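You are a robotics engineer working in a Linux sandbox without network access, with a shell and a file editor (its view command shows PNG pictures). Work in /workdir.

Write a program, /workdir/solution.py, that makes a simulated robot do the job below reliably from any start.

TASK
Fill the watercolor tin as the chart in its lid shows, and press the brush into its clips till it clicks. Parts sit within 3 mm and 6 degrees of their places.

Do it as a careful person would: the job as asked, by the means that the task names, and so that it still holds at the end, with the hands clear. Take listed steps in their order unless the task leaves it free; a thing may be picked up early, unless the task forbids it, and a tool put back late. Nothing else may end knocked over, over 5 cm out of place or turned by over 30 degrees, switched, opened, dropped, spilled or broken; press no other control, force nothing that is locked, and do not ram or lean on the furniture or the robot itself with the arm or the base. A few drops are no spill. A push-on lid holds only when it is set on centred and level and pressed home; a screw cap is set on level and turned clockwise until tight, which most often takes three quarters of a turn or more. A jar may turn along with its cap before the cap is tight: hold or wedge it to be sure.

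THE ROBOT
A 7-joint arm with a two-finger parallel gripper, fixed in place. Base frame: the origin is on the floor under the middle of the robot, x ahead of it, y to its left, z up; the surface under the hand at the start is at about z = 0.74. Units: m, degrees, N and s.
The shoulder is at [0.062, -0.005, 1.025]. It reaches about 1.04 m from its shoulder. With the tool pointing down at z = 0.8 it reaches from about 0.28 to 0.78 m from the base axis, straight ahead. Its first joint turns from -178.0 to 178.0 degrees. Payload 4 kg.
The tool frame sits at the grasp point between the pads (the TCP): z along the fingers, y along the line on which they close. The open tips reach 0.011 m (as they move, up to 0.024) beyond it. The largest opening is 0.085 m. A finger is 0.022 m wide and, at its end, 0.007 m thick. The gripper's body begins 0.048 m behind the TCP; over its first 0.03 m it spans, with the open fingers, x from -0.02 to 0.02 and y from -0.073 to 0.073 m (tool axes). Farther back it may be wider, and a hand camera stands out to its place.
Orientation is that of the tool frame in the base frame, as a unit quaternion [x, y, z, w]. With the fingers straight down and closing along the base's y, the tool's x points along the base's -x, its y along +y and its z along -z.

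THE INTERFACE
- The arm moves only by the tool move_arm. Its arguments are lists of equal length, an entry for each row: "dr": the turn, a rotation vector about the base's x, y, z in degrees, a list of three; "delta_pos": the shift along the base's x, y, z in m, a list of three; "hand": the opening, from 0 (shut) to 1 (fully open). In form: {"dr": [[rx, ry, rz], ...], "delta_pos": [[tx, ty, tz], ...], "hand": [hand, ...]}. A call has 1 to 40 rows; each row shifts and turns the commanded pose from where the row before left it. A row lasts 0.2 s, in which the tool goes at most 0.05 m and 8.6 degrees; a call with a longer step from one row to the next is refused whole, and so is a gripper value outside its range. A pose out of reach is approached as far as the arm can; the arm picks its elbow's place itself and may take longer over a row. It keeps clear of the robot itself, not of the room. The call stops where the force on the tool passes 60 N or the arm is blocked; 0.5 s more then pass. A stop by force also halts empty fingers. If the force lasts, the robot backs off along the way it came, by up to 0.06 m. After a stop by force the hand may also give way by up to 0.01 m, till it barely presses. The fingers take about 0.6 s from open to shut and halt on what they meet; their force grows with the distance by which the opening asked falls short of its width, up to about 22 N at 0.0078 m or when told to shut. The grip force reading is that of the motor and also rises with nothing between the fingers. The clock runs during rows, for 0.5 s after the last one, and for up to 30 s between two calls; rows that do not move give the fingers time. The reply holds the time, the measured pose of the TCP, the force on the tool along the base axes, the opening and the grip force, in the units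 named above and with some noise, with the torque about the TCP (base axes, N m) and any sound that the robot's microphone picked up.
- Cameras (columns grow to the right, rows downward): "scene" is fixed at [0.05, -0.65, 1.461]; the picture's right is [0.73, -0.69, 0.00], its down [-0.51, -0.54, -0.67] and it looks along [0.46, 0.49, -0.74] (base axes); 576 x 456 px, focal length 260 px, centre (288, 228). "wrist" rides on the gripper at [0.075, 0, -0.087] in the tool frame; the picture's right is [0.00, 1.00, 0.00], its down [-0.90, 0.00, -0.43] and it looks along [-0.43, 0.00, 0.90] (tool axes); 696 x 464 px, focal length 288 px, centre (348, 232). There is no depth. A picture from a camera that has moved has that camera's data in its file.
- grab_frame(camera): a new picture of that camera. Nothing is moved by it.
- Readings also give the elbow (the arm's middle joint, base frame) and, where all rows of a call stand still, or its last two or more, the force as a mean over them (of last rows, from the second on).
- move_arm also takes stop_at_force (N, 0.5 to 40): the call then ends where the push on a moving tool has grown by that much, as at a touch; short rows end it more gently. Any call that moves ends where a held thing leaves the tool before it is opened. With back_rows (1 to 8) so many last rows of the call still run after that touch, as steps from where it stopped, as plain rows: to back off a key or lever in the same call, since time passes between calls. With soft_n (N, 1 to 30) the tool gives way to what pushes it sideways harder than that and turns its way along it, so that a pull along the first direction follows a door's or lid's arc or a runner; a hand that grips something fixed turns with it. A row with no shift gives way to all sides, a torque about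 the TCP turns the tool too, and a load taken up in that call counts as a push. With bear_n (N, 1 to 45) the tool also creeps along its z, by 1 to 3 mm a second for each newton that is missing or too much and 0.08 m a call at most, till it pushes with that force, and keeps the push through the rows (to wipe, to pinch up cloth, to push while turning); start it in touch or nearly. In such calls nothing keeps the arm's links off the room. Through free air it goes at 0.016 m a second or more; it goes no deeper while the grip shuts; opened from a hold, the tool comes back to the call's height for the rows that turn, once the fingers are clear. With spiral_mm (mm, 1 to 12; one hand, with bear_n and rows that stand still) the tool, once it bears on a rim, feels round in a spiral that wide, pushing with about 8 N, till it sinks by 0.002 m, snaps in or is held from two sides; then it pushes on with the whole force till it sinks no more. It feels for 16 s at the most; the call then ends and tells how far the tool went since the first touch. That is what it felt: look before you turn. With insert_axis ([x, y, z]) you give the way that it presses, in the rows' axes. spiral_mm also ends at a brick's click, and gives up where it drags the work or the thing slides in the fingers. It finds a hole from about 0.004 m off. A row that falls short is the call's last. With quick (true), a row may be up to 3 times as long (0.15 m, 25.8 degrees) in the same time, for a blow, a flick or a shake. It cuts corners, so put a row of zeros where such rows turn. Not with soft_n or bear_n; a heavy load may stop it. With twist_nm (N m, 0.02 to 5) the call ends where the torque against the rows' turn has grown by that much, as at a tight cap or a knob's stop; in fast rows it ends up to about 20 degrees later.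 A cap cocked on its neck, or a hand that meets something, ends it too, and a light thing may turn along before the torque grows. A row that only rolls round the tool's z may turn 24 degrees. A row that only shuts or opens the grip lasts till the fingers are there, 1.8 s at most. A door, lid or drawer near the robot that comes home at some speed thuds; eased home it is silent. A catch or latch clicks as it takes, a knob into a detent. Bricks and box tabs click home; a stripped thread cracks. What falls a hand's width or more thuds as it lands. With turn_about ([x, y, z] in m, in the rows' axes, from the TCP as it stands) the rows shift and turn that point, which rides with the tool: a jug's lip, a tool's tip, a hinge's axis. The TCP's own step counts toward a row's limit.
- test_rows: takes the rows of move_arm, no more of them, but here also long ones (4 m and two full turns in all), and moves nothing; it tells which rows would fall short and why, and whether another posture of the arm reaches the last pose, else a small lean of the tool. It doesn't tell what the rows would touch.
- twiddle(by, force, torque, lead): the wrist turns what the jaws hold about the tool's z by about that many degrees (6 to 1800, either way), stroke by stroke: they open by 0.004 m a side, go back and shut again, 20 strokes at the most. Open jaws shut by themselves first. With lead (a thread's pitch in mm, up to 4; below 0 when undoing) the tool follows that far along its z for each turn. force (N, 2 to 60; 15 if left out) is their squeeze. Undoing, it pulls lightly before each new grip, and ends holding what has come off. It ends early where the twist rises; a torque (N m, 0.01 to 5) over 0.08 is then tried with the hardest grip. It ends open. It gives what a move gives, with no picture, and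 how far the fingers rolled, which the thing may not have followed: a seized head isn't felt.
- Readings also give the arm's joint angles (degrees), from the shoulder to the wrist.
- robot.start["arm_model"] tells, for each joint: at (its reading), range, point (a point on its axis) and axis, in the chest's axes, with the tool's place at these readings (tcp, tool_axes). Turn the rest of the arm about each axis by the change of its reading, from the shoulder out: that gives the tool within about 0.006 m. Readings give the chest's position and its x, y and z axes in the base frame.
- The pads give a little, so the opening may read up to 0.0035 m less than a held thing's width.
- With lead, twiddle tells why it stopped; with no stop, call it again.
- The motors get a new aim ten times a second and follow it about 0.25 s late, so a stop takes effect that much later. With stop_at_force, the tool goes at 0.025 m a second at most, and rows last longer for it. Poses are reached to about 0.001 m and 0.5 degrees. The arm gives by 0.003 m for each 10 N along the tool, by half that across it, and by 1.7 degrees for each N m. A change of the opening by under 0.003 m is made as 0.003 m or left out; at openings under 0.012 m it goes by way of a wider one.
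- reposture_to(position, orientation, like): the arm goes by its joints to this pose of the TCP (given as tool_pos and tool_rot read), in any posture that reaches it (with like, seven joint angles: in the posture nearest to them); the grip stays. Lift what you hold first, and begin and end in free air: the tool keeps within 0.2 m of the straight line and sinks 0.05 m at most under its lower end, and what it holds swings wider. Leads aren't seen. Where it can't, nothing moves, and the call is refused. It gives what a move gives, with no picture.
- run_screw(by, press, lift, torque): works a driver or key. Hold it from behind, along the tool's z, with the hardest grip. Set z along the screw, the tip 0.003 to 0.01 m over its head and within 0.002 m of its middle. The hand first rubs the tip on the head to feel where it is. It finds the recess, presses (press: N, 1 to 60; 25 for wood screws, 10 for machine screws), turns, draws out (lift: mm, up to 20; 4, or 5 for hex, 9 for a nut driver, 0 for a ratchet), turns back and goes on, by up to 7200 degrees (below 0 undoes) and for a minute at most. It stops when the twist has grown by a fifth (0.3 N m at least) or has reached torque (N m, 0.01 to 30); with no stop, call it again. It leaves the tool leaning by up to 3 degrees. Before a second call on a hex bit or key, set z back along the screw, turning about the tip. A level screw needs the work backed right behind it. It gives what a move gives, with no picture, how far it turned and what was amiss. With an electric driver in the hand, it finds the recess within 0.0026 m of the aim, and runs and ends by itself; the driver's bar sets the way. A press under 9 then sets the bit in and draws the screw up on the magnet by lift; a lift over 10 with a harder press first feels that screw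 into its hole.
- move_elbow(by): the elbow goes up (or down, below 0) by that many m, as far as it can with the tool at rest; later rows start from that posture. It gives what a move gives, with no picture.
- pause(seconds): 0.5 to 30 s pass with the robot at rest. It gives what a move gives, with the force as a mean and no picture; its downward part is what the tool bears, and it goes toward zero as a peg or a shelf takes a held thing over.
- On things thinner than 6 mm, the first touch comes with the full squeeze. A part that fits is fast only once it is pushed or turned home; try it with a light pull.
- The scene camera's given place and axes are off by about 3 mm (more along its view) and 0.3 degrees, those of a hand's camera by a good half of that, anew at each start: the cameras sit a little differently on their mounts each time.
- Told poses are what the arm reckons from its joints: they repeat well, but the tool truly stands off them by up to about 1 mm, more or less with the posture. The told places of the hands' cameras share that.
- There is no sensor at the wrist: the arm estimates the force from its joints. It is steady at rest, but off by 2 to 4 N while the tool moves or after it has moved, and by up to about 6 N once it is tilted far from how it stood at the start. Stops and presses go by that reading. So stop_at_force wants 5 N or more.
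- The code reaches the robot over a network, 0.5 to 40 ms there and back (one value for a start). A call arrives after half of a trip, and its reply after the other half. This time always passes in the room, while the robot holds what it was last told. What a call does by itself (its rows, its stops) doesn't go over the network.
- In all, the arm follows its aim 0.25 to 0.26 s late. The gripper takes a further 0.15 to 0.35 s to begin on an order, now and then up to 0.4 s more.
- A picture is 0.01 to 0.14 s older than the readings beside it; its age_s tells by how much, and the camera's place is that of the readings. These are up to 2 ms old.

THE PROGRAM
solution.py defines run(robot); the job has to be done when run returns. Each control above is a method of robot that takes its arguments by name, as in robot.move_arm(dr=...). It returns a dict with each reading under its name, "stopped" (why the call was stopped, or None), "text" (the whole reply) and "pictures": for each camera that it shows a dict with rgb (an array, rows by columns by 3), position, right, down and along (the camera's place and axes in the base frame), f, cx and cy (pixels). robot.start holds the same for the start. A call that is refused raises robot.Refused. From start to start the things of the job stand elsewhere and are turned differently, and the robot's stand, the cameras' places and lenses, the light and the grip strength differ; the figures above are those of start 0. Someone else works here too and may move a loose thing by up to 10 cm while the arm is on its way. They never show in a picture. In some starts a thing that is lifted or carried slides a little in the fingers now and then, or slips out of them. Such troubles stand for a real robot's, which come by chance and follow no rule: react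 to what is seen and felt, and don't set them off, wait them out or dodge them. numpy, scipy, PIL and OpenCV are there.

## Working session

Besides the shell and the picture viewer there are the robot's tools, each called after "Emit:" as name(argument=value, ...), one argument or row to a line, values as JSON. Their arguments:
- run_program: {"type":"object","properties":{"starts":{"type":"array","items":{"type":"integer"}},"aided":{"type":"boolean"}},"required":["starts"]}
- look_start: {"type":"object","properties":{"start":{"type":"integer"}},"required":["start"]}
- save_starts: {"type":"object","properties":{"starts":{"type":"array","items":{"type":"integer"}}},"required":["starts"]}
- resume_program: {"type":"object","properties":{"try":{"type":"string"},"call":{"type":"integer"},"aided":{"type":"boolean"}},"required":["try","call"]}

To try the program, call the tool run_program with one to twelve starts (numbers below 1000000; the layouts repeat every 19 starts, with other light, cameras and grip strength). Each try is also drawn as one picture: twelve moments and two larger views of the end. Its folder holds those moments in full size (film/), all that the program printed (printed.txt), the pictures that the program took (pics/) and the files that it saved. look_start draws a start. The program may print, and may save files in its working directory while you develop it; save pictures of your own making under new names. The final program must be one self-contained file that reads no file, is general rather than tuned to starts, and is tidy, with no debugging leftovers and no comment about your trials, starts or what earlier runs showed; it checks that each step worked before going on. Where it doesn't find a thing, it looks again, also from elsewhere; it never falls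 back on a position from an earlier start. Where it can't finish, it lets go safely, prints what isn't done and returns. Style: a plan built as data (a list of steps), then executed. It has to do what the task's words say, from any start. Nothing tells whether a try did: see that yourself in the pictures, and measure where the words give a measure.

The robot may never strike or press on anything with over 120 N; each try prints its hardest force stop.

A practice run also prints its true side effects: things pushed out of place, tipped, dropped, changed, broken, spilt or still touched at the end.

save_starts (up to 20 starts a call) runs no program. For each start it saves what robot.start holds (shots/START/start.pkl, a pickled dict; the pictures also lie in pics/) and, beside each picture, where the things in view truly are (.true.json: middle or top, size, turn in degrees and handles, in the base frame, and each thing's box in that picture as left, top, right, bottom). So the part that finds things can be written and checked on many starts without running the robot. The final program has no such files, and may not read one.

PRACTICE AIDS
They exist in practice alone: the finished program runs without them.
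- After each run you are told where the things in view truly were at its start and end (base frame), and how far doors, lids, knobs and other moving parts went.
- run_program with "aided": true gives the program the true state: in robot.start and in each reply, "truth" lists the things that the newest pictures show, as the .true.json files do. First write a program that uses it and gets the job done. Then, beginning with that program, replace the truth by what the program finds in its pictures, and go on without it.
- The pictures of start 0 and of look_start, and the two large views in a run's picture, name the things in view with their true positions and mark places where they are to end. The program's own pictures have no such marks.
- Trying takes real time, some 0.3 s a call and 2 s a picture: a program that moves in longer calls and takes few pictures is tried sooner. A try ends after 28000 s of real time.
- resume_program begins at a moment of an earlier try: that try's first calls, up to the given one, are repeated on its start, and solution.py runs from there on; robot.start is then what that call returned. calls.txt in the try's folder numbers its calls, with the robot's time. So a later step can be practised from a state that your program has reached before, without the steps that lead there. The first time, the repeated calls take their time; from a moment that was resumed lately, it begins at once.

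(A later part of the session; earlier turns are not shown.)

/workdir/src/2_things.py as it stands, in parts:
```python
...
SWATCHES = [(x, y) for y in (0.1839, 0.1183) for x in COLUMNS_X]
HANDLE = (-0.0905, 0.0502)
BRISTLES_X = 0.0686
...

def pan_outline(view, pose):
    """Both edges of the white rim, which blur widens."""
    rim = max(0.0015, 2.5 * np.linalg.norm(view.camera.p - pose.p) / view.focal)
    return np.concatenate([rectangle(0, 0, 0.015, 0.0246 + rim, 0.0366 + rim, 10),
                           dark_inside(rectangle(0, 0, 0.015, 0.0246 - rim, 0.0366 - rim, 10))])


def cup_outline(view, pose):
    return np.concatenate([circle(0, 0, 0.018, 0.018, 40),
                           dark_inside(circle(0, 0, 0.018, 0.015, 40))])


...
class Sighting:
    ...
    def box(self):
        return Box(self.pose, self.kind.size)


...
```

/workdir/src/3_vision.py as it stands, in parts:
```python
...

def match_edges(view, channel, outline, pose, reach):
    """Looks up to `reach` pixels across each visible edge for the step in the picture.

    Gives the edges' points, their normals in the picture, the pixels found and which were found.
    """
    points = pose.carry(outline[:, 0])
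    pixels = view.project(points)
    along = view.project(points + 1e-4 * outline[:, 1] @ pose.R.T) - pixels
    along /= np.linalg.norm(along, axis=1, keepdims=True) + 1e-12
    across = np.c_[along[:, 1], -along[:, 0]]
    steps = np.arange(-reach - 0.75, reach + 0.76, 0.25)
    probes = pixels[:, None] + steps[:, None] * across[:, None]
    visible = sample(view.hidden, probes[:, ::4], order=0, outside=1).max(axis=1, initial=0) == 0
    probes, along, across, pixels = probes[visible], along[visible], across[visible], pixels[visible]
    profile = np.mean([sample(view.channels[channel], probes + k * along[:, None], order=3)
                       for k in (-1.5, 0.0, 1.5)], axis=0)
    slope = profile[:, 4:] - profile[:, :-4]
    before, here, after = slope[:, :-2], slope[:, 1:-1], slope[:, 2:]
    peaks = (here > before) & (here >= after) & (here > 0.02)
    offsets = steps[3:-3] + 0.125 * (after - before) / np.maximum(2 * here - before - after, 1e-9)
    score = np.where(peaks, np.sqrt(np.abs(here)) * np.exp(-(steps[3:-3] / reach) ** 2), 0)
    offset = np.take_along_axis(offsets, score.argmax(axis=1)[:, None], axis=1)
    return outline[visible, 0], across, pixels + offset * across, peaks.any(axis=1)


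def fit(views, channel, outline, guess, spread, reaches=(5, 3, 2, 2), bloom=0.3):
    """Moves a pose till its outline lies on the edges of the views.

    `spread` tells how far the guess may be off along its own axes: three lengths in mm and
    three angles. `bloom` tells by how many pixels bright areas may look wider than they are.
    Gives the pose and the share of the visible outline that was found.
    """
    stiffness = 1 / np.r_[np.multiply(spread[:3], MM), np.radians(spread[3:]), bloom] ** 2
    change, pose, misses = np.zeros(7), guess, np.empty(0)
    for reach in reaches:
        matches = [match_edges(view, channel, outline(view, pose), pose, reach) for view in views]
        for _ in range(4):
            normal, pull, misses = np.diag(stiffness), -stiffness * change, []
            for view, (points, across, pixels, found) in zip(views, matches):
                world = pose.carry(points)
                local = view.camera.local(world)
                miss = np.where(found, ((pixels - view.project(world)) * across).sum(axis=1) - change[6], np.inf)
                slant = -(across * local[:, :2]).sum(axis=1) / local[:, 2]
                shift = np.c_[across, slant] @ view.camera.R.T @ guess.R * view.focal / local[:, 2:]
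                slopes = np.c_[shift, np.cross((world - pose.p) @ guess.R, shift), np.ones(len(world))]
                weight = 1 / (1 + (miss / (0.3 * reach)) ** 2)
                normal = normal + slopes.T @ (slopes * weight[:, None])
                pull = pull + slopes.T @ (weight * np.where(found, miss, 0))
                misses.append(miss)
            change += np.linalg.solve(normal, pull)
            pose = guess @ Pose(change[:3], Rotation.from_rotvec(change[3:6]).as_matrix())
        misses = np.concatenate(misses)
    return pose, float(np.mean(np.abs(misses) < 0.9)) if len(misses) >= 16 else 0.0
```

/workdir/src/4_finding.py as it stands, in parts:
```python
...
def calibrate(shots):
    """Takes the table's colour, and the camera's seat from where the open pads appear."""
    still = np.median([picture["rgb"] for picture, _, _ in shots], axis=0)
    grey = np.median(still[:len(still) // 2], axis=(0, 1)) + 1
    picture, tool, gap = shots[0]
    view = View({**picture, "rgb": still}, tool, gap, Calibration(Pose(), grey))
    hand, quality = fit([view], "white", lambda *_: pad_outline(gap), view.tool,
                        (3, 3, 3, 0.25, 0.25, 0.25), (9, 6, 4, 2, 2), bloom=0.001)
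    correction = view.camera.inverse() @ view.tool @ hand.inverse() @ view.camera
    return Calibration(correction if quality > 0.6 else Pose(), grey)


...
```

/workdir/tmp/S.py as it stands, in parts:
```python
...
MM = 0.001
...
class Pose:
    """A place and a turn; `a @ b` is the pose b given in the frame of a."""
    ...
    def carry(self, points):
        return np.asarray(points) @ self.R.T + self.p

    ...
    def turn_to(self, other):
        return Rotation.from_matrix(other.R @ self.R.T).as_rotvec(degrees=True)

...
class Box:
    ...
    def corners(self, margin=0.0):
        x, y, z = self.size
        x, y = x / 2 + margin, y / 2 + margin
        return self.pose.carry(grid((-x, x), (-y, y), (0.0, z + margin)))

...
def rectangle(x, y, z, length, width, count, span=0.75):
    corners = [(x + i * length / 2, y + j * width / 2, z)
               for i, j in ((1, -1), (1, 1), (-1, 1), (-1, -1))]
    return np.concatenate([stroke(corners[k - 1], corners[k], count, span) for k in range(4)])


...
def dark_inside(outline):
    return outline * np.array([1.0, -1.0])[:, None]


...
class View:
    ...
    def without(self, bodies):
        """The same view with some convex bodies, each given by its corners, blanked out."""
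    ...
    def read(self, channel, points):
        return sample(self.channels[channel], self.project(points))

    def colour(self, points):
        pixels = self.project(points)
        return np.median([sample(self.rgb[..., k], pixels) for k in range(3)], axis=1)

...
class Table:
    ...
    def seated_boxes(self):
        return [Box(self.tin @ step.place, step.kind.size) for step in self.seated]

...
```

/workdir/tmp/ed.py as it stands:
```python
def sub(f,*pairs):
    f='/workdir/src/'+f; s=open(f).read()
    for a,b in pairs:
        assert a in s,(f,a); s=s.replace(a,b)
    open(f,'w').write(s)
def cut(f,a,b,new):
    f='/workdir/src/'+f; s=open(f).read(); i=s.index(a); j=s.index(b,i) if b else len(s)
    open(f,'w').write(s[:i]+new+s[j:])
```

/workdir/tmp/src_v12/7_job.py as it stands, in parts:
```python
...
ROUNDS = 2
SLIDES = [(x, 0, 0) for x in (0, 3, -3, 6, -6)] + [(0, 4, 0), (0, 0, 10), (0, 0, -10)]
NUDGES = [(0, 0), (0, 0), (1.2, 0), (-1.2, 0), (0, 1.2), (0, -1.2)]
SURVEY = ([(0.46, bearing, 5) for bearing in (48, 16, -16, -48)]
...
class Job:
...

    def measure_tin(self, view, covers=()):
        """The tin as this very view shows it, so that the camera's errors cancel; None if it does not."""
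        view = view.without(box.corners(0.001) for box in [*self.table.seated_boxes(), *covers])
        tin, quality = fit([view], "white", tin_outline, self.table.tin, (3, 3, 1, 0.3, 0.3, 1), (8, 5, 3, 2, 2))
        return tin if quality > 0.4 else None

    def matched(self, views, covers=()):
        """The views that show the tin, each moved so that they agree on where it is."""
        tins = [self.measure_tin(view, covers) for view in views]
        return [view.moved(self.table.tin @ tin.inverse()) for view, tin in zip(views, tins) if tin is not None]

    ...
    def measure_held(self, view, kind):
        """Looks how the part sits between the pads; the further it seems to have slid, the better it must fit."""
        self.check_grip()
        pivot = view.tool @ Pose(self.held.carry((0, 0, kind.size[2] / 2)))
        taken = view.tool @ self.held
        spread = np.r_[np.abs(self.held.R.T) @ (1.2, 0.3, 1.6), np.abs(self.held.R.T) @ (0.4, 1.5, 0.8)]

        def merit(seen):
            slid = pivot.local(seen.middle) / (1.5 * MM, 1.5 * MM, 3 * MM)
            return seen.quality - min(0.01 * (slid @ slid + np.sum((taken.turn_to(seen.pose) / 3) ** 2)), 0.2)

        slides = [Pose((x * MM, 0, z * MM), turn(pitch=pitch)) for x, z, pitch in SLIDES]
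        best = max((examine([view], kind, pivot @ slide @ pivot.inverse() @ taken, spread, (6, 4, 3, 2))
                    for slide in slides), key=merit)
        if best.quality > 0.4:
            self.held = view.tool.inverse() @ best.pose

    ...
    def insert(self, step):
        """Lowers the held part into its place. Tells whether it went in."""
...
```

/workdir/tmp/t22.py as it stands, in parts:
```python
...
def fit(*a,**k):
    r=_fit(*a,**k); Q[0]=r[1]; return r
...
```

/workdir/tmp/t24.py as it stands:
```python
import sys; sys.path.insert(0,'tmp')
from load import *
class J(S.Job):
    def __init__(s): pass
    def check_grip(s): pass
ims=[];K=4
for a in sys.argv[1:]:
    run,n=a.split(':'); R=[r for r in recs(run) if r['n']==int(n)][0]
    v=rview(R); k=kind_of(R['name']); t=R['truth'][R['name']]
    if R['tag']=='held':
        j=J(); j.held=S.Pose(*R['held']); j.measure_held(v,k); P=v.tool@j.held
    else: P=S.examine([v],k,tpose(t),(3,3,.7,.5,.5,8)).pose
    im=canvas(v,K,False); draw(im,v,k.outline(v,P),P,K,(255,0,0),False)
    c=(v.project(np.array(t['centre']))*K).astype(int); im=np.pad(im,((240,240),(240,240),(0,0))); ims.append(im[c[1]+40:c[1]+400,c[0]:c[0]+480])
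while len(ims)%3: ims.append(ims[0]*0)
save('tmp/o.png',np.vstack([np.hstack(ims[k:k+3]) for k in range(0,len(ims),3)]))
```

```bash
cd /workdir && python3 - <<'E'
import sys; sys.path.insert(0,'tmp')
from ed import *
# pale pans
cut('2_things.py','def pan_outline','def cup_outline','''def pan_outline(view, pose):
    """Both edges of the white rim, which blur widens; with white paint there is only the outer one."""
    rim = max(0.0015, 2.5 * np.linalg.norm(view.camera.p - pose.p) / view.focal)
    outer, middle, inner, paint = (rectangle(0, 0, 0.015, 0.0246 + extra, 0.0366 + extra, 10)
                                   for extra in (rim, 0, -rim, -0.006))
    step = view.read("white", pose.carry(middle[:, 0])) - view.read("white", pose.carry(paint[:, 0]))
    white = np.median(step) < 0.03 and np.ptp(view.colour(pose.carry(paint[:, 0]))) < 0.35
    return outer if white else np.concatenate([outer, dark_inside(inner)])


''')
cut('7_job.py','    def measure_tin','    def matched','''    def measure_tin(self, view, covers=()):
        """The tin as this very view shows it, so that the camera's errors cancel; None if it does not."""
        view = view.without(box.corners(0.001) for box in [*self.table.seated_boxes(), *covers])
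        tin, quality = max((fit([view], "white", tin_outline, self.table.tin @ Pose((x * MM, y * MM, 0)),
                                (3, 3, 1, 0.3, 0.3, 1), (8, 5, 3, 2, 2)) for x, y in PUSHES),
                           key=lambda found: found[1])
        return tin if quality > 0.5 else None

''')
sub('7_job.py',("NUDGES =","PUSHES = [(0, 0), (5, 0), (-5, 0), (0, 5), (0, -5)]\nNUDGES ="),
("np.abs(self.held.R.T) @ (0.4, 1.5, 0.8)]","np.abs(self.held.R.T) @ (0.4, 0.8, 0.8)]"),
("taken.turn_to(seen.pose) / 3)","taken.turn_to(seen.pose) / 1.5)"),
("if best.quality > 0.4:","if best.quality > 0.55:"),
("[(0, 4, 0), (0, 0, 10), (0, 0, -10)]","[(0, 4, 0), (0, 0, 5), (0, 0, -5), (0, 0, 10), (0, 0, -10)]"))
E
cd tmp; python3 t25.py '012*' 010_start19 010_start2[1-4] | grep -E "white|FALSE|pan  t"; python3 t27.py '012*' 010_start19 010_start2[1-4] | grep -E -v "teal|waterc|010 2[134]"; python3 t22.py 1.9 '012*'
```

```text
pan  target 86 / 86 q pct [0.86 1.   1.  ] mottle [0.09 0.17] err [ 0.2 -0.   1.3 -0. ] [0.7 0.5 0.3 0.3]
pan white target 14 / 14 q pct [1. 1. 1.] mottle [0.03 0.03] err [-0.3 -0.2  0.8  0.1] [0.5 0.5 0.1 0.3]
pan white  5 / 10 q pct [1. 1. 1.] mottle [0.01 0.01] err [ 0.3 -0.1  0.7 -0.2] [0.8 0.5 0.1 0.3]
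pan 183 med [-0.02  0.13 -1.07 -0.21  0.11 -0.6  -0.28  0.89  0.96  0.    0.46  0.22] std [0.74 0.5  1.01 0.86 0.5  0.88 0.56] q [0.2  0.69 0.87]
    012 23 18 white  prior [ 0.8  0.2 -0.8] fit [ 1.4  0.2 -2.2] pitch -0.6 q [0.51 0.69] tilt true/fit/prior [0. 1. 0.]
    012 23 44 white  prior [ 0.7  0.1 -1.2] fit [-2.   0.2  0.7] pitch 0.2 q [0.62 0.85] tilt true/fit/prior [0. 0. 0.]
    012 23 68 white  prior [-1.  -0.4 -1.2] fit [-2.4 -0.3  0. ] pitch 1.1 q [0.7  0.98] tilt true/fit/prior [0. 1. 0.]
    012 23 76 white  prior [-0.7  0.5 -0.9] fit [-2.4  0.5  0.3] pitch 1.0 q [0.7  0.98] tilt true/fit/prior [0. 1. 0.]
    012 23 84 white  prior [-0.6  0.2 -1.1] fit [-3.   0.2  0.7] pitch 0.9 q [0.82 0.98] tilt true/fit/prior [0. 1. 0.]
    012 23 100 white  prior [-0.8 -0.2 -0.9] fit [-2.1 -0.1  1.4] pitch -0.9 q [0.65 0.95] tilt true/fit/prior [0. 1. 0.]
    012 23 196 brown  prior [ 0.7  0.1 -3.5] fit [ 0.6  0.1 -1.8] pitch -0.1 q [0.71 0.95] tilt true/fit/prior [1. 0. 0.]
    012 26 21 white  prior [ 1.8  1.3 -2.4] fit [-1.7  1.3  0. ] pitch 0.8 q [0.32 0.55] tilt true/fit/prior [0. 1. 0.]
    012 26 22 white  prior [ 2.4  1.  -4. ] fit [ 2.4  1.  -4. ] pitch 0.0 q [0.32 0.32] tilt true/fit/prior [3. 0. 0.]
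    012 26 23 white  prior [ 3.   2.1 -4.2] fit [ 3.   2.1 -4.2] pitch 0.0 q [0.38 0.4 ] tilt true/fit/prior [2. 1. 1.]
    012 26 24 white  prior [ 3.9  2.1 -5.2] fit [ 3.9  2.1 -5.2] pitch 0.0 q [0.22 0.2 ] tilt true/fit/prior [3. 0. 0.]
    012 26 41 red wa prior [-1.1  1.1  1.2] fit [-1.   1.1  1.1] pitch -0.1 q [0.74 0.75] tilt true/fit/prior [2. 0. 0.]
    012 26 50 purple prior [-0.5  1.1 -0.9] fit [-1.9  1.   0.9] pitch -0.4 q [0.66 0.75] tilt true/fit/prior [0. 0. 1.]
    012 28 84 blue w prior [-0.3  0.2 -3.3] fit [ 0.3  0.2 -1. ] pitch -0.2 q [0.7  0.96] tilt true/fit/prior [0. 0. 0.]
    012 28 169 white  prior [-0.3  0.  -3.4] fit [-0.2  0.1 -1.3] pitch -0.7 q [0.82 0.95] tilt true/fit/prior [1. 1. 0.]
    012 31 112 black  prior [ 3.8  0.1 -0.5] fit [ 0.   0.1 -1.1] pitch 0.0 q [0.6  0.95] tilt true/fit/prior [1. 0. 0.]
    010 19 21 orange prior [ 1.4 -0.4 -3.8] fit [ 0.7 -0.4 -1.7] pitch -0.2 q [0.82 0.92] tilt true/fit/prior [0. 0. 0.]
    010 19 26 red wa prior [-0.7  0.2 -4. ] fit [-0.2  0.2 -1.4] pitch 0.2 q [0.26 1.  ] tilt true/fit/prior [1. 0. 0.]
    010 19 43 green  prior [ 0.8  0.1 -4. ] fit [ 0.7  0.1 -1.1] pitch 0.9 q [0.52 1.  ] tilt true/fit/prior [2. 1. 0.]
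    010 22 21 orange prior [ 0.4  0.  -3.8] fit [ 0.1 -0.  -0.5] pitch -0.0 q [0.26 1.  ] tilt true/fit/prior [1. 0. 0.]
sponge 24 med [-0.43 -0.05 -0.77 -0.62 -0.09  0.6   0.25  0.69  0.78  0.    0.32  0.24] std [4.45 0.37 3.82 4.45 0.4  3.5  1.84] q [0.05 0.09 0.65]
    012 26 80 yellow prior [ 0.1  1.2 -0.2] fit [-0.7  1.3  3. ] pitch 0.7 q [0.38 0.6 ] tilt true/fit/prior [1. 0. 0.]
    012 30 75 yellow prior [-1.3 -0.  -1.6] fit [ 0.4 -0.2 -2.1] pitch 4.8 q [0.57 0.7 ] tilt true/fit/prior [1. 5. 0.]
    012 30 76 yellow prior [ 1.  -0.1 -3.2] fit [ 0.8 -0.1 -3.3] pitch -0.0 q [0.72 0.73] tilt true/fit/prior [5. 0. 0.]
    012 30 77 yellow prior [ 1.4 -0.7 -2.9] fit [ 0.6 -0.8 -1.7] pitch 0.5 q [0.61 0.61] tilt true/fit/prior [0. 1. 0.]
    010 19 55 yellow prior [ 1.2  0.1 -0. ] fit [ 1.6  0.2 -1. ] pitch 0.3 q [0.95 0.95] tilt true/fit/prior [1. 1. 0.]
cup 13 med [-0.22 -0.28 -0.44 -0.41 -0.26 -0.58 -0.44  0.71  0.74  0.    0.64  0.19] std [0.52 0.42 1.03 0.67 0.44 0.43 0.28] q [0.57 0.6  0.68]
    012 30 81 small  prior [-0.4 -0.9 -3.6] fit [-1.1 -1.  -0.9] pitch -0.1 q [0.48 0.76] tilt true/fit/prior [1. 0. 0.]
brush 16 med [-0.37 -0.06 -0.19 -0.07 -0.13 -0.56 -0.3   0.82  0.9  14.    0.44  0.3 ] std [1.77 0.41 2.03 0.91 0.37 0.85 0.36] q [0.78 0.81 0.88]
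012_start21 15 MEDIAN [ 0.46 -0.01  0.6   0.12 -0.25  0.41  0.16  0.29  0.32  0.87] std [0.47 0.32 0.54 0.36 0.3  0.2  0.56 0.4  0.6  0.16]
012_start23 21 white  held [ 1.7  0.5 -0.5] 1.0 tin [-0.3  0.5  0.5] 0.57 rel [ 1.9 -0.1 -1. ] dyaw 0.2 tilt 0.6 1
012_start23 24 white  held [ 1.9  0.3 -0.8] 0.95 tin [-0.3  0.6  0.7] 0.51 rel [ 2.2 -0.3 -1.4] dyaw 0.8 tilt 0.3 3
012_start23 25 white  held [ 2.  -0.4 -1.2] 0.93 tin [-0.1  0.5  0.5] 0.49 rel [ 2.2 -0.9 -1.7] dyaw 0.3 tilt 0.5 2
012_start23 29 white  held [ 4.   0.3 -0.7] 0.95 tin [0.9 0.7 0.4] 0.52 rel [ 3.1 -0.4 -1.1] dyaw -0.3 tilt 0.3 2
012_start23 30 white  held [ 1.9  0.3 -0.2] 1.0 tin [-0.2  0.8  0.5] 0.5 rel [ 2.1 -0.5 -0.6] dyaw 0.6 tilt 5.3 3
012_start23 31 white  held [ 1.9  0.3 -0.8] 1.0 tin [-0.4  0.7  0.6] 0.5 rel [ 2.3 -0.4 -1.4] dyaw 0.1 tilt 4.9 3
012_start23 32 white  held [3.  0.5 0. ] 0.95 tin [-0.3  0.8  0.7] 0.46 rel [ 3.3 -0.2 -0.7] dyaw -0.3 tilt 0.4 3
012_start23 85 MEDIAN [ 1.44  0.24 -0.42 -0.11  0.61  0.48  1.58 -0.4  -0.95  0.49] std [1.12 0.3  0.67 0.5  0.36 0.12 1.2  0.44 0.71 0.04]
012_start26 22 white  held [-2.2  1.   4.1] 0.33 tin [-0.   1.1 -0.2] 0.76 rel [-2.2 -0.1  4.3] dyaw 0.1 tilt 0.1 3
012_start26 23 white  held [-2.8  2.2  4.4] 0.4 tin [ 0.3  1.2 -0.6] 0.75 rel [-3.1  1.   5. ] dyaw -0.2 tilt 0.8 2
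012_start26 24 white  held [-3.6  2.   5.4] 0.2 tin [ 0.4  1.3 -0.4] 0.79 rel [-4.   0.7  5.8] dyaw 0.1 tilt 0.0 3
012_start26 22 MEDIAN [ 0.62  0.97 -0.46  0.17  1.04 -0.43  0.31 -0.07 -0.13  0.86] std [1.36 0.4  1.95 0.26 0.17 0.23 1.38 0.35 1.95 0.07]
012_start28 15 MEDIAN [ 0.11  0.19  0.82  0.61 -0.01  0.19 -0.28  0.26  0.69  0.36] std [0.46 0.27 0.54 0.3  0.5  0.25 0.43 0.57 0.62 0.19]
012_start30 17 MEDIAN [-1.19  0.2   0.36 -0.23  0.67  0.3  -0.96 -0.57 -0.07  0.51] std [0.8  0.31 0.95 0.32 0.2  0.17 0.81 0.41 1.03 0.21]
012_start31 118 yellow held [ 1.5 -0.3 -2.3] 0.72 tin [-0.8  0.2  0.7] 0.61 rel [ 2.3 -0.4 -3. ] dyaw 0.4 tilt 0.5 0
012_start31 20 MEDIAN [ 0.62 -0.25  0.51 -0.51 -0.37  0.47  1.1   0.08  0.09  0.56] std [0.35 0.22 0.84 0.3  0.23 0.18 0.49 0.26 0.89 0.17]
```

```bash
cd /workdir && python3 - <<'E'
import sys; sys.path.insert(0,'tmp')
from ed import *
cut('2_things.py','def pan_outline','def cup_outline','''def pan_outline(view, pose):
    """Both edges of the white rim. From afar blur widens it, and white paint merges with it."""
    rim = max(PAN_RIM, 2.5 * np.linalg.norm(view.camera.p - pose.p) / view.focal)
    outer, middle, inner, paint = (rectangle(0, 0, 0.015, 0.0246 + extra, 0.0366 + extra, 10)
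                                   for extra in (rim, 0, -rim, -0.006))
    middle, paint = pose.carry(middle[:, 0]), pose.carry(paint[:, 0])
    if rim > PAN_RIM and np.median(view.read("white", middle) - view.read("white", paint)) < 0.03:
        if np.ptp(view.colour(paint)) < 0.35:
            return outer
    return np.concatenate([outer, dark_inside(inner)])


''')
sub('2_things.py',("HANDLE =","PAN_RIM = 0.0015\nHANDLE ="))
sub('7_job.py',("(1.2, 0.3, 1.6)","(1.2, 0.3, 0.8)"),
("np.sum((taken.turn_to(seen.pose) / 1.5) ** 2)","np.sum(taken.turn_to(seen.pose) ** 2)"),
("[(0, 4, 0), (0, 0, 5), (0, 0, -5), (0, 0, 10), (0, 0, -10)]","[(0, 2.5, 0), (0, 5, 0)] + [\n    (0, 0, pitch) for pitch in (5, -5, 10, -10)]"))
E
cd tmp; python3 t27.py '012*' 010_start19 010_start2[1-4] | grep -E -v "teal|waterc"; python3 t23.py '012*' 010_start19 010_start2[1-4] | grep -v "^  "
```

```text
pan 183 med [-0.02  0.13 -1.07 -0.15  0.11 -0.72 -0.34  0.88  0.95  0.    0.45  0.22] std [0.74 0.5  1.01 0.78 0.5  0.88 0.39] q [0.2  0.63 0.81]
    012 21 17 white  prior [-0.5  0.5 -0.5] fit [-1.6  0.6  0.3] pitch -0.9 q [0.62 0.72] tilt true/fit/prior [0. 1. 0.]
    012 23 18 white  prior [ 0.8  0.2 -0.8] fit [ 1.4  0.2 -2.2] pitch -0.6 q [0.52 0.69] tilt true/fit/prior [0. 1. 0.]
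    012 23 196 brown  prior [ 0.7  0.1 -3.5] fit [ 0.   0.1 -1. ] pitch -0.5 q [0.71 0.92] tilt true/fit/prior [1. 1. 0.]
    012 26 21 white  prior [ 1.8  1.3 -2.4] fit [ 1.8  1.3 -2.4] pitch 0.0 q [0.25 0.2 ] tilt true/fit/prior [0. 0. 0.]
    012 26 22 white  prior [ 2.4  1.  -4. ] fit [ 2.4  1.  -4. ] pitch 0.0 q [0.46 0.45] tilt true/fit/prior [3. 0. 0.]
    012 26 23 white  prior [ 3.   2.1 -4.2] fit [ 3.   2.1 -4.2] pitch 0.0 q [0.46 0.46] tilt true/fit/prior [2. 1. 1.]
    012 26 24 white  prior [ 3.9  2.1 -5.2] fit [ 3.9  2.1 -5.2] pitch 0.0 q [0.36 0.36] tilt true/fit/prior [3. 0. 0.]
    012 26 41 red wa prior [-1.1  1.1  1.2] fit [-1.4  1.1  1.6] pitch -0.4 q [0.74 0.76] tilt true/fit/prior [2. 0. 0.]
    012 26 50 purple prior [-0.5  1.1 -0.9] fit [-1.9  1.   1. ] pitch -0.3 q [0.66 0.75] tilt true/fit/prior [0. 0. 1.]
    012 28 84 blue w prior [-0.3  0.2 -3.3] fit [ 0.4  0.2 -1.2] pitch -0.3 q [0.28 0.96] tilt true/fit/prior [0. 0. 0.]
    012 28 169 white  prior [-0.3  0.  -3.4] fit [-1.1  0.1 -0.4] pitch 0.7 q [0.39 0.64] tilt true/fit/prior [1. 1. 0.]
    012 30 31 red wa prior [-1.  -0.1 -0.7] fit [-1.6 -0.1  0.5] pitch -0.8 q [0.74 0.76] tilt true/fit/prior [0. 1. 0.]
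    012 30 55 green  prior [-0.7 -0.3 -1. ] fit [-1.6 -0.3  0.4] pitch -0.7 q [0.76 0.82] tilt true/fit/prior [0. 1. 0.]
    012 30 65 grey w prior [-0.3  0.3 -2.4] fit [-1.8  0.3  0.6] pitch -0.7 q [0.7  0.85] tilt true/fit/prior [0. 1. 0.]
    012 31 112 black  prior [ 3.8  0.1 -0.5] fit [-0.1  0.1 -0.9] pitch -0.1 q [0.6  0.95] tilt true/fit/prior [1. 0. 0.]
    010 19 21 orange prior [ 1.4 -0.4 -3.8] fit [ 0.5 -0.4 -1.4] pitch -0.4 q [0.82 0.95] tilt true/fit/prior [0. 0. 0.]
    010 19 26 red wa prior [-0.7  0.2 -4. ] fit [-0.6  0.2 -0.9] pitch -0.2 q [0.26 1.  ] tilt true/fit/prior [1. 0. 0.]
    010 19 43 green  prior [ 0.8  0.1 -4. ] fit [ 0.3  0.1 -0.6] pitch 0.5 q [0.51 1.  ] tilt true/fit/prior [2. 1. 0.]
    010 22 21 orange prior [ 0.4  0.  -3.8] fit [ 0.1 -0.  -0.5] pitch -0.0 q [0.26 1.  ] tilt true/fit/prior [1. 0. 0.]
    010 23 19 white  prior [ 0.9  0.5 -1.9] fit [-0.4  0.6  2.3] pitch 0.5 q [0.7  0.79] tilt true/fit/prior [0. 0. 0.]
    010 24 39 blue w prior [-0.4  0.5 -4.4] fit [-0.4  0.5 -0.7] pitch 0.6 q [0.24 1.  ] tilt true/fit/prior [2. 1. 0.]
    010 24 57 black  prior [ 0.1  0.2 -3.3] fit [ 0.2  0.2 -1.1] pitch 0.1 q [0.82 0.94] tilt true/fit/prior [0. 0. 0.]
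sponge 24 med [-0.43 -0.05 -0.77 -0.82 -0.08  0.55  0.24  0.69  0.77  0.    0.29  0.24] std [4.45 0.37 3.82 4.44 0.4  3.46 0.3 ] q [0.05 0.09 0.64]
    012 26 80 yellow prior [ 0.1  1.2 -0.2] fit [-0.7  1.3  3.1] pitch 0.7 q [0.38 0.6 ] tilt true/fit/prior [1. 0. 0.]
    012 30 76 yellow prior [ 1.  -0.1 -3.2] fit [ 0.8 -0.1 -3.2] pitch -0.0 q [0.72 0.73] tilt true/fit/prior [5. 0. 0.]
    012 30 77 yellow prior [ 1.4 -0.7 -2.9] fit [ 1.3 -0.9 -2.7] pitch 0.8 q [0.61 0.66] tilt true/fit/prior [0. 1. 0.]
    010 19 55 yellow prior [ 1.2  0.1 -0. ] fit [ 1.4  0.2 -0.6] pitch 0.2 q [0.95 0.95] tilt true/fit/prior [1. 0. 0.]
    010 21 97 yellow prior [-7.   0.2  8.6] fit [-7.   0.2  8.6] pitch 0.0 q [0.09 0.1 ] tilt true/fit/prior [21.  0.  0.]
    010 23 93 yellow prior [ 9.2 -0.3  9.4] fit [ 9.2 -0.3  9.4] pitch 0.0 q [0.05 0.05] tilt true/fit/prior [28.  0.  0.]
    010 24 60 yellow prior [-1.  -0.4 -3.1] fit [ 0.1 -0.4  0.4] pitch 0.6 q [0.38 0.78] tilt true/fit/prior [0. 0. 0.]
    010 24 76 yellow prior [-18.7  -0.1  11.7] fit [-18.7  -0.1  11.7] pitch 0.0 q [0.1  0.09] tilt true/fit/prior [6. 0. 0.]
cup 13 med [-0.22 -0.28 -0.44 -0.29 -0.26 -0.52 -0.53  0.71  0.72  0.    0.55  0.19] std [0.52 0.42 1.03 0.68 0.44 0.45 0.28] q [0.57 0.6  0.68]
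    012 30 81 small  prior [-0.4 -0.9 -3.6] fit [-1.  -0.9 -1.1] pitch 0.0 q [0.48 0.78] tilt true/fit/prior [1. 0. 0.]
    012 30 83 small  prior [-0.8 -0.8 -0.6] fit [-1.9 -0.9  0. ] pitch -0.6 q [0.6  0.62] tilt true/fit/prior [0. 1. 0.]
brush 16 med [-0.37 -0.06 -0.19 -0.22 -0.11  0.46 -0.63  0.82  0.88 14.    0.81  0.3 ] std [1.77 0.41 2.03 1.52 0.37 1.22 0.6 ] q [0.8  0.81 0.87]
012_start21 12 MEDIAN prior,held,tin,rel,low,drift [-0.  -0.   0.6 -0.4 -0.   0.7 -0.1  0.2  0.4 -0.1 -0.3  0.4  1.3 -0.2 -0. ]
012_start23 12 MEDIAN prior,held,tin,rel,low,drift [ 0.1 -0.3  1.3 -0.  -0.2  0.8 -0.5 -0.1  0.4  0.4 -0.3  0.4  2.4 -0.1 -0.3]
012_start26 12 MEDIAN prior,held,tin,rel,low,drift [ 0.  -1.   0.6 -0.9 -0.9 -0.8 -0.2 -1.  -0.5 -0.5  0.1 -0.5  0.7 -0.4 -0.1]
012_start28 12 MEDIAN prior,held,tin,rel,low,drift [-0.3 -0.2  0.6 -0.2 -0.2  0.8 -0.7 -0.   0.2  0.3 -0.2  0.6  1.2 -0.2  0. ]
012_start30 12 MEDIAN prior,held,tin,rel,low,drift [-0.6  0.1  1.4 -1.4  0.2  0.2 -0.2  0.7  0.3 -1.1 -0.6 -0.3  0.8 -0.6 -0.1]
012_start31 11 MEDIAN prior,held,tin,rel,low,drift [ 0.   0.3  1.1 -0.6  0.3  0.7  0.5  0.4  0.4 -0.8 -0.1  0.5  1.3 -0.3  0.2]
010_start19 12 MEDIAN prior,held,tin,rel,low,drift [ 0.4  0.1  1.5  0.4  0.1  1.3  0.2 -0.1  0.6  0.1  0.4  0.6  1.2 -0.3  0. ]
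010_start21 12 MEDIAN prior,held,tin,rel,low,drift [ 0.1  0.   0.7 -0.   0.   0.9  0.1  0.1  0.3  0.1 -0.1  0.6  1.2 -0.3 -0.2]
010_start22 12 MEDIAN prior,held,tin,rel,low,drift [ 0.2 -0.1  1.2  0.  -0.1  0.7  0.4  0.5  0.2 -0.  -0.8  0.5  1.  -0.2  0. ]
010_start23 11 MEDIAN prior,held,tin,rel,low,drift [-0.3 -0.1  1.3 -0.3 -0.1  0.6 -0.  -0.5  0.4 -0.4  0.4  0.4  1.  -0.3 -0. ]
010_start24 12 MEDIAN prior,held,tin,rel,low,drift [ 0.   0.   1.2  0.1  0.   1.   0.4  0.1  0.2 -0.6 -0.2  0.8  1.3 -0.1 -0.2]
[-0.01 -0.07  1.14 -0.13 -0.07  0.72 -0.08  0.16  0.34 -0.18 -0.15  0.39  1.2  -0.27 -0.03] [0.5  0.43 0.9  0.64 0.43 0.68 0.46 0.61 0.32 0.69 0.54 0.6  1.28 0.42 0.29]
```

```bash
cd /workdir && python3 tmp/t24.py 012_start26:50 012_start30:31 012_start30:65 012_start26:41 012_start21:17 010_start23:19
```

```text
(no output)
```

View /workdir/tmp/o.png

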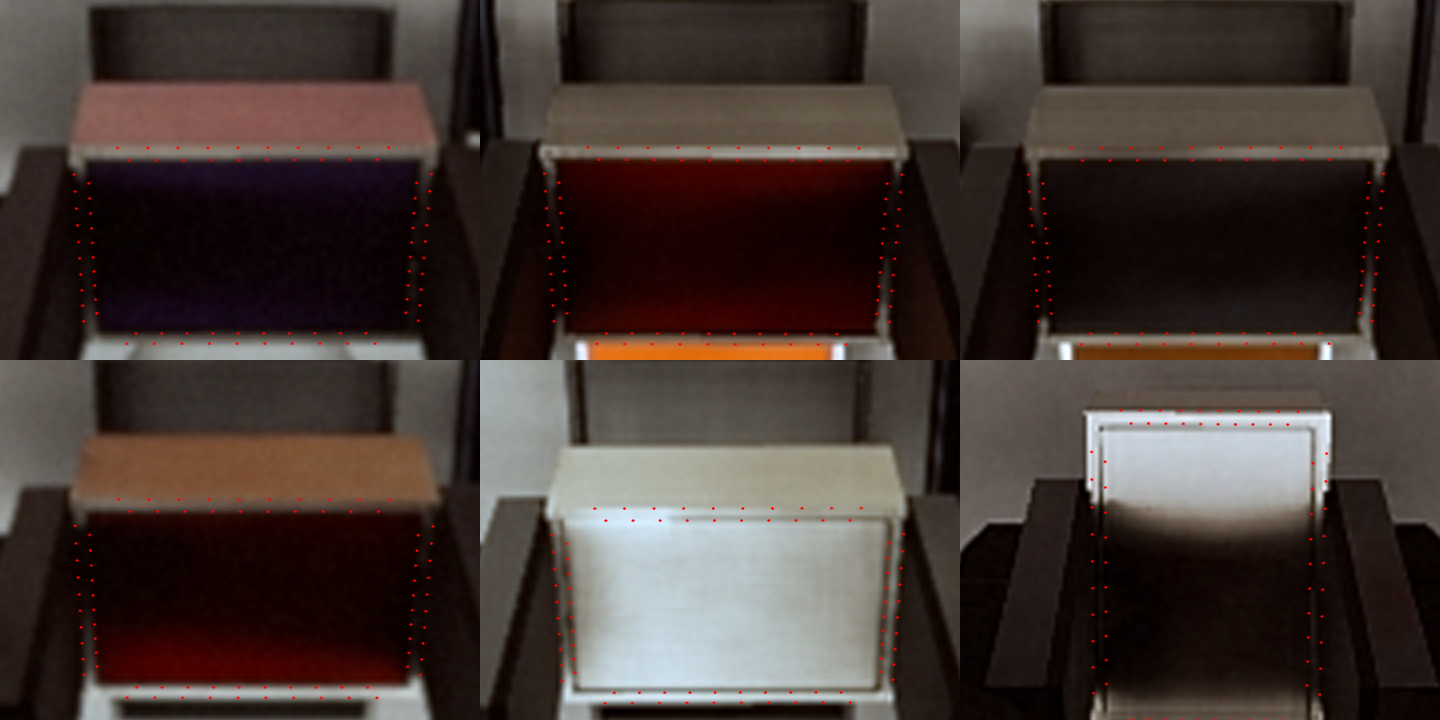

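```bash
cd /workdir && python3 - <<'E'
import sys; sys.path.insert(0,'tmp')
from ed import *
sub('3_vision.py',("""    offset = np.take_along_axis(offsets, score.argmax(axis=1)[:, None], axis=1)
    return outline[visible, 0], across, pixels + offset * across, peaks.any(axis=1)
""","""    best = np.arange(len(score)), score.argmax(axis=1)
    return outline[visible, 0], across, pixels + offsets[best][:, None] * across, (here * peaks)[best]
"""),
("the pixels found and which were found.","the pixels found and the steps' heights."),
("for view, (points, across, pixels, found) in zip(views, matches):","for view, (points, across, pixels, contrast) in zip(views, matches):"),
("""                world = pose.carry(points)
""","""                world, found = pose.carry(points), contrast > 0
"""),
("weight = 1 / (1 + (miss / (0.3 * reach)) ** 2)","weight = np.minimum(contrast / CLEAR_STEP, 1) ** 2 / (1 + (miss / (0.3 * reach)) ** 2)"),
("def match_edges","CLEAR_STEP = 0.15\n\n\ndef match_edges"))
sub('4_finding.py',("bloom=0.001)","bloom=0.001)"))
E
cd tmp; for c in 0.001 0.1 0.2; do sed -i "s/^CLEAR_STEP = .*/CLEAR_STEP = $c/" ../src/3_vision.py; echo "== $c"; python3 t27.py '012*' 010_start19 010_start2[1-4] | grep -E "^(pan|cup|brush|sponge)"; python3 t23.py '012*' 010_start19 010_start2[1-4] | grep -v "^  " | awk '/MEDIAN/{sub(/.*drift/,""); gsub(/[][]/,""); printf "%s/%s ", $10,$12; next}{print ""; print}'; done
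```

```text
== 0.001
pan 183 med [-0.02  0.13 -1.07 -0.15  0.11 -0.72 -0.34  0.88  0.95  0.    0.45  0.22] std [0.74 0.5  1.01 0.78 0.5  0.88 0.39] q [0.2  0.63 0.81]
sponge 24 med [-0.43 -0.05 -0.77 -0.82 -0.08  0.55  0.24  0.69  0.77  0.    0.29  0.24] std [4.45 0.37 3.82 4.44 0.4  3.46 0.3 ] q [0.05 0.09 0.64]
cup 13 med [-0.22 -0.28 -0.44 -0.29 -0.26 -0.52 -0.53  0.71  0.72  0.    0.55  0.19] std [0.52 0.42 1.03 0.68 0.44 0.45 0.28] q [0.57 0.6  0.68]
brush 16 med [-0.37 -0.06 -0.19 -0.22 -0.11  0.46 -0.63  0.82  0.88 14.    0.81  0.3 ] std [1.77 0.41 2.03 1.52 0.37 1.22 0.6 ] q [0.8  0.81 0.87]
-0.1/0.4 0.4/0.4 -0.5/-0.5 0.3/0.6 -1.1/-0.3 -0.8/0.5 0.1/0.6 0.1/0.6 -0./0.5 -0.4/0.4 -0.6/0.8 
[-0.01 -0.07  1.14 -0.13 -0.07  0.72 -0.08  0.16  0.34 -0.18 -0.15  0.39  1.2  -0.27 -0.03] [0.5  0.43 0.9  0.64 0.43 0.68 0.46 0.61 0.32 0.69 0.54 0.6  1.28 0.42 0.29]
== 0.1
pan 183 med [-0.02  0.13 -1.07 -0.14  0.11 -0.72 -0.27  0.88  0.95  0.    0.4   0.22] std [0.74 0.5  1.01 0.76 0.5  0.84 0.34] q [0.18 0.64 0.76]
sponge 24 med [-0.43 -0.05 -0.77 -0.6  -0.08  0.48  0.09  0.68  0.76  0.    0.27  0.24] std [4.45 0.37 3.82 4.44 0.4  3.45 0.3 ] q [0.02 0.07 0.63]
cup 13 med [-0.22 -0.28 -0.44 -0.02 -0.27 -0.54 -0.4   0.71  0.75  0.    0.52  0.19] std [0.52 0.42 1.03 0.73 0.44 0.56 0.32] q [0.57 0.6  0.67]
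brush 16 med [-0.37 -0.06 -0.19 -0.32 -0.07  0.23 -0.44  0.82  0.88 14.    0.77  0.3 ] std [1.77 0.41 2.03 1.86 0.37 1.51 0.47] q [0.8 0.8 0.8]
-0.1/0.3 0.5/0.4 -0.6/-0.2 0.5/0.7 -1.1/-0.3 -0.8/0.5 0.1/0.6 0.1/0.5 -0.1/0.4 -0.2/0.5 -0.6/0.7 
[-0.01 -0.07  1.14 -0.17 -0.06  0.7  -0.09  0.15  0.35 -0.16 -0.14  0.4   1.2  -0.27 -0.03] [0.5  0.43 0.9  0.61 0.43 0.66 0.48 0.6  0.31 0.68 0.53 0.59 1.28 0.42 0.29]
== 0.2
pan 183 med [-0.02  0.13 -1.07 -0.29  0.13 -0.66 -0.15  0.88  0.95  0.    0.34  0.22] std [0.74 0.5  1.01 0.76 0.5  0.83 0.3 ] q [0.15 0.63 0.72]
sponge 24 med [-0.43 -0.05 -0.77 -1.1  -0.04  1.15  0.03  0.56  0.76  0.    0.23  0.24] std [4.45 0.37 3.82 4.43 0.39 3.44 1.07] q [0.02 0.07 0.59]
cup 13 med [-0.22 -0.28 -0.44 -0.01 -0.26 -0.64 -0.29  0.68  0.72  0.    0.45  0.19] std [0.52 0.42 1.03 0.76 0.44 0.61 0.32] q [0.57 0.6  0.66]
brush 16 med [-0.37 -0.06 -0.19 -0.3  -0.07 -0.13 -0.25  0.79  0.88 14.    0.54  0.3 ] std [1.77 0.41 2.03 2.14 0.39 1.8  0.44] q [0.73 0.76 0.78]
-0.2/0.3 0.5/0.5 -0.5/-0.1 0.2/0.5 -1.1/-0.2 -0.8/0.6 0./0.5 -0.1/0.2 -0.1/0.4 -0.3/0.4 -0.6/0.7 
[-0.01 -0.07  1.14 -0.3  -0.06  0.6  -0.15  0.15  0.35 -0.19 -0.15  0.34  1.2  -0.27 -0.03] [0.5  0.43 0.9  0.61 0.44 0.66 0.47 0.61 0.35 0.67 0.54 0.6  1.28 0.42 0.29]
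```

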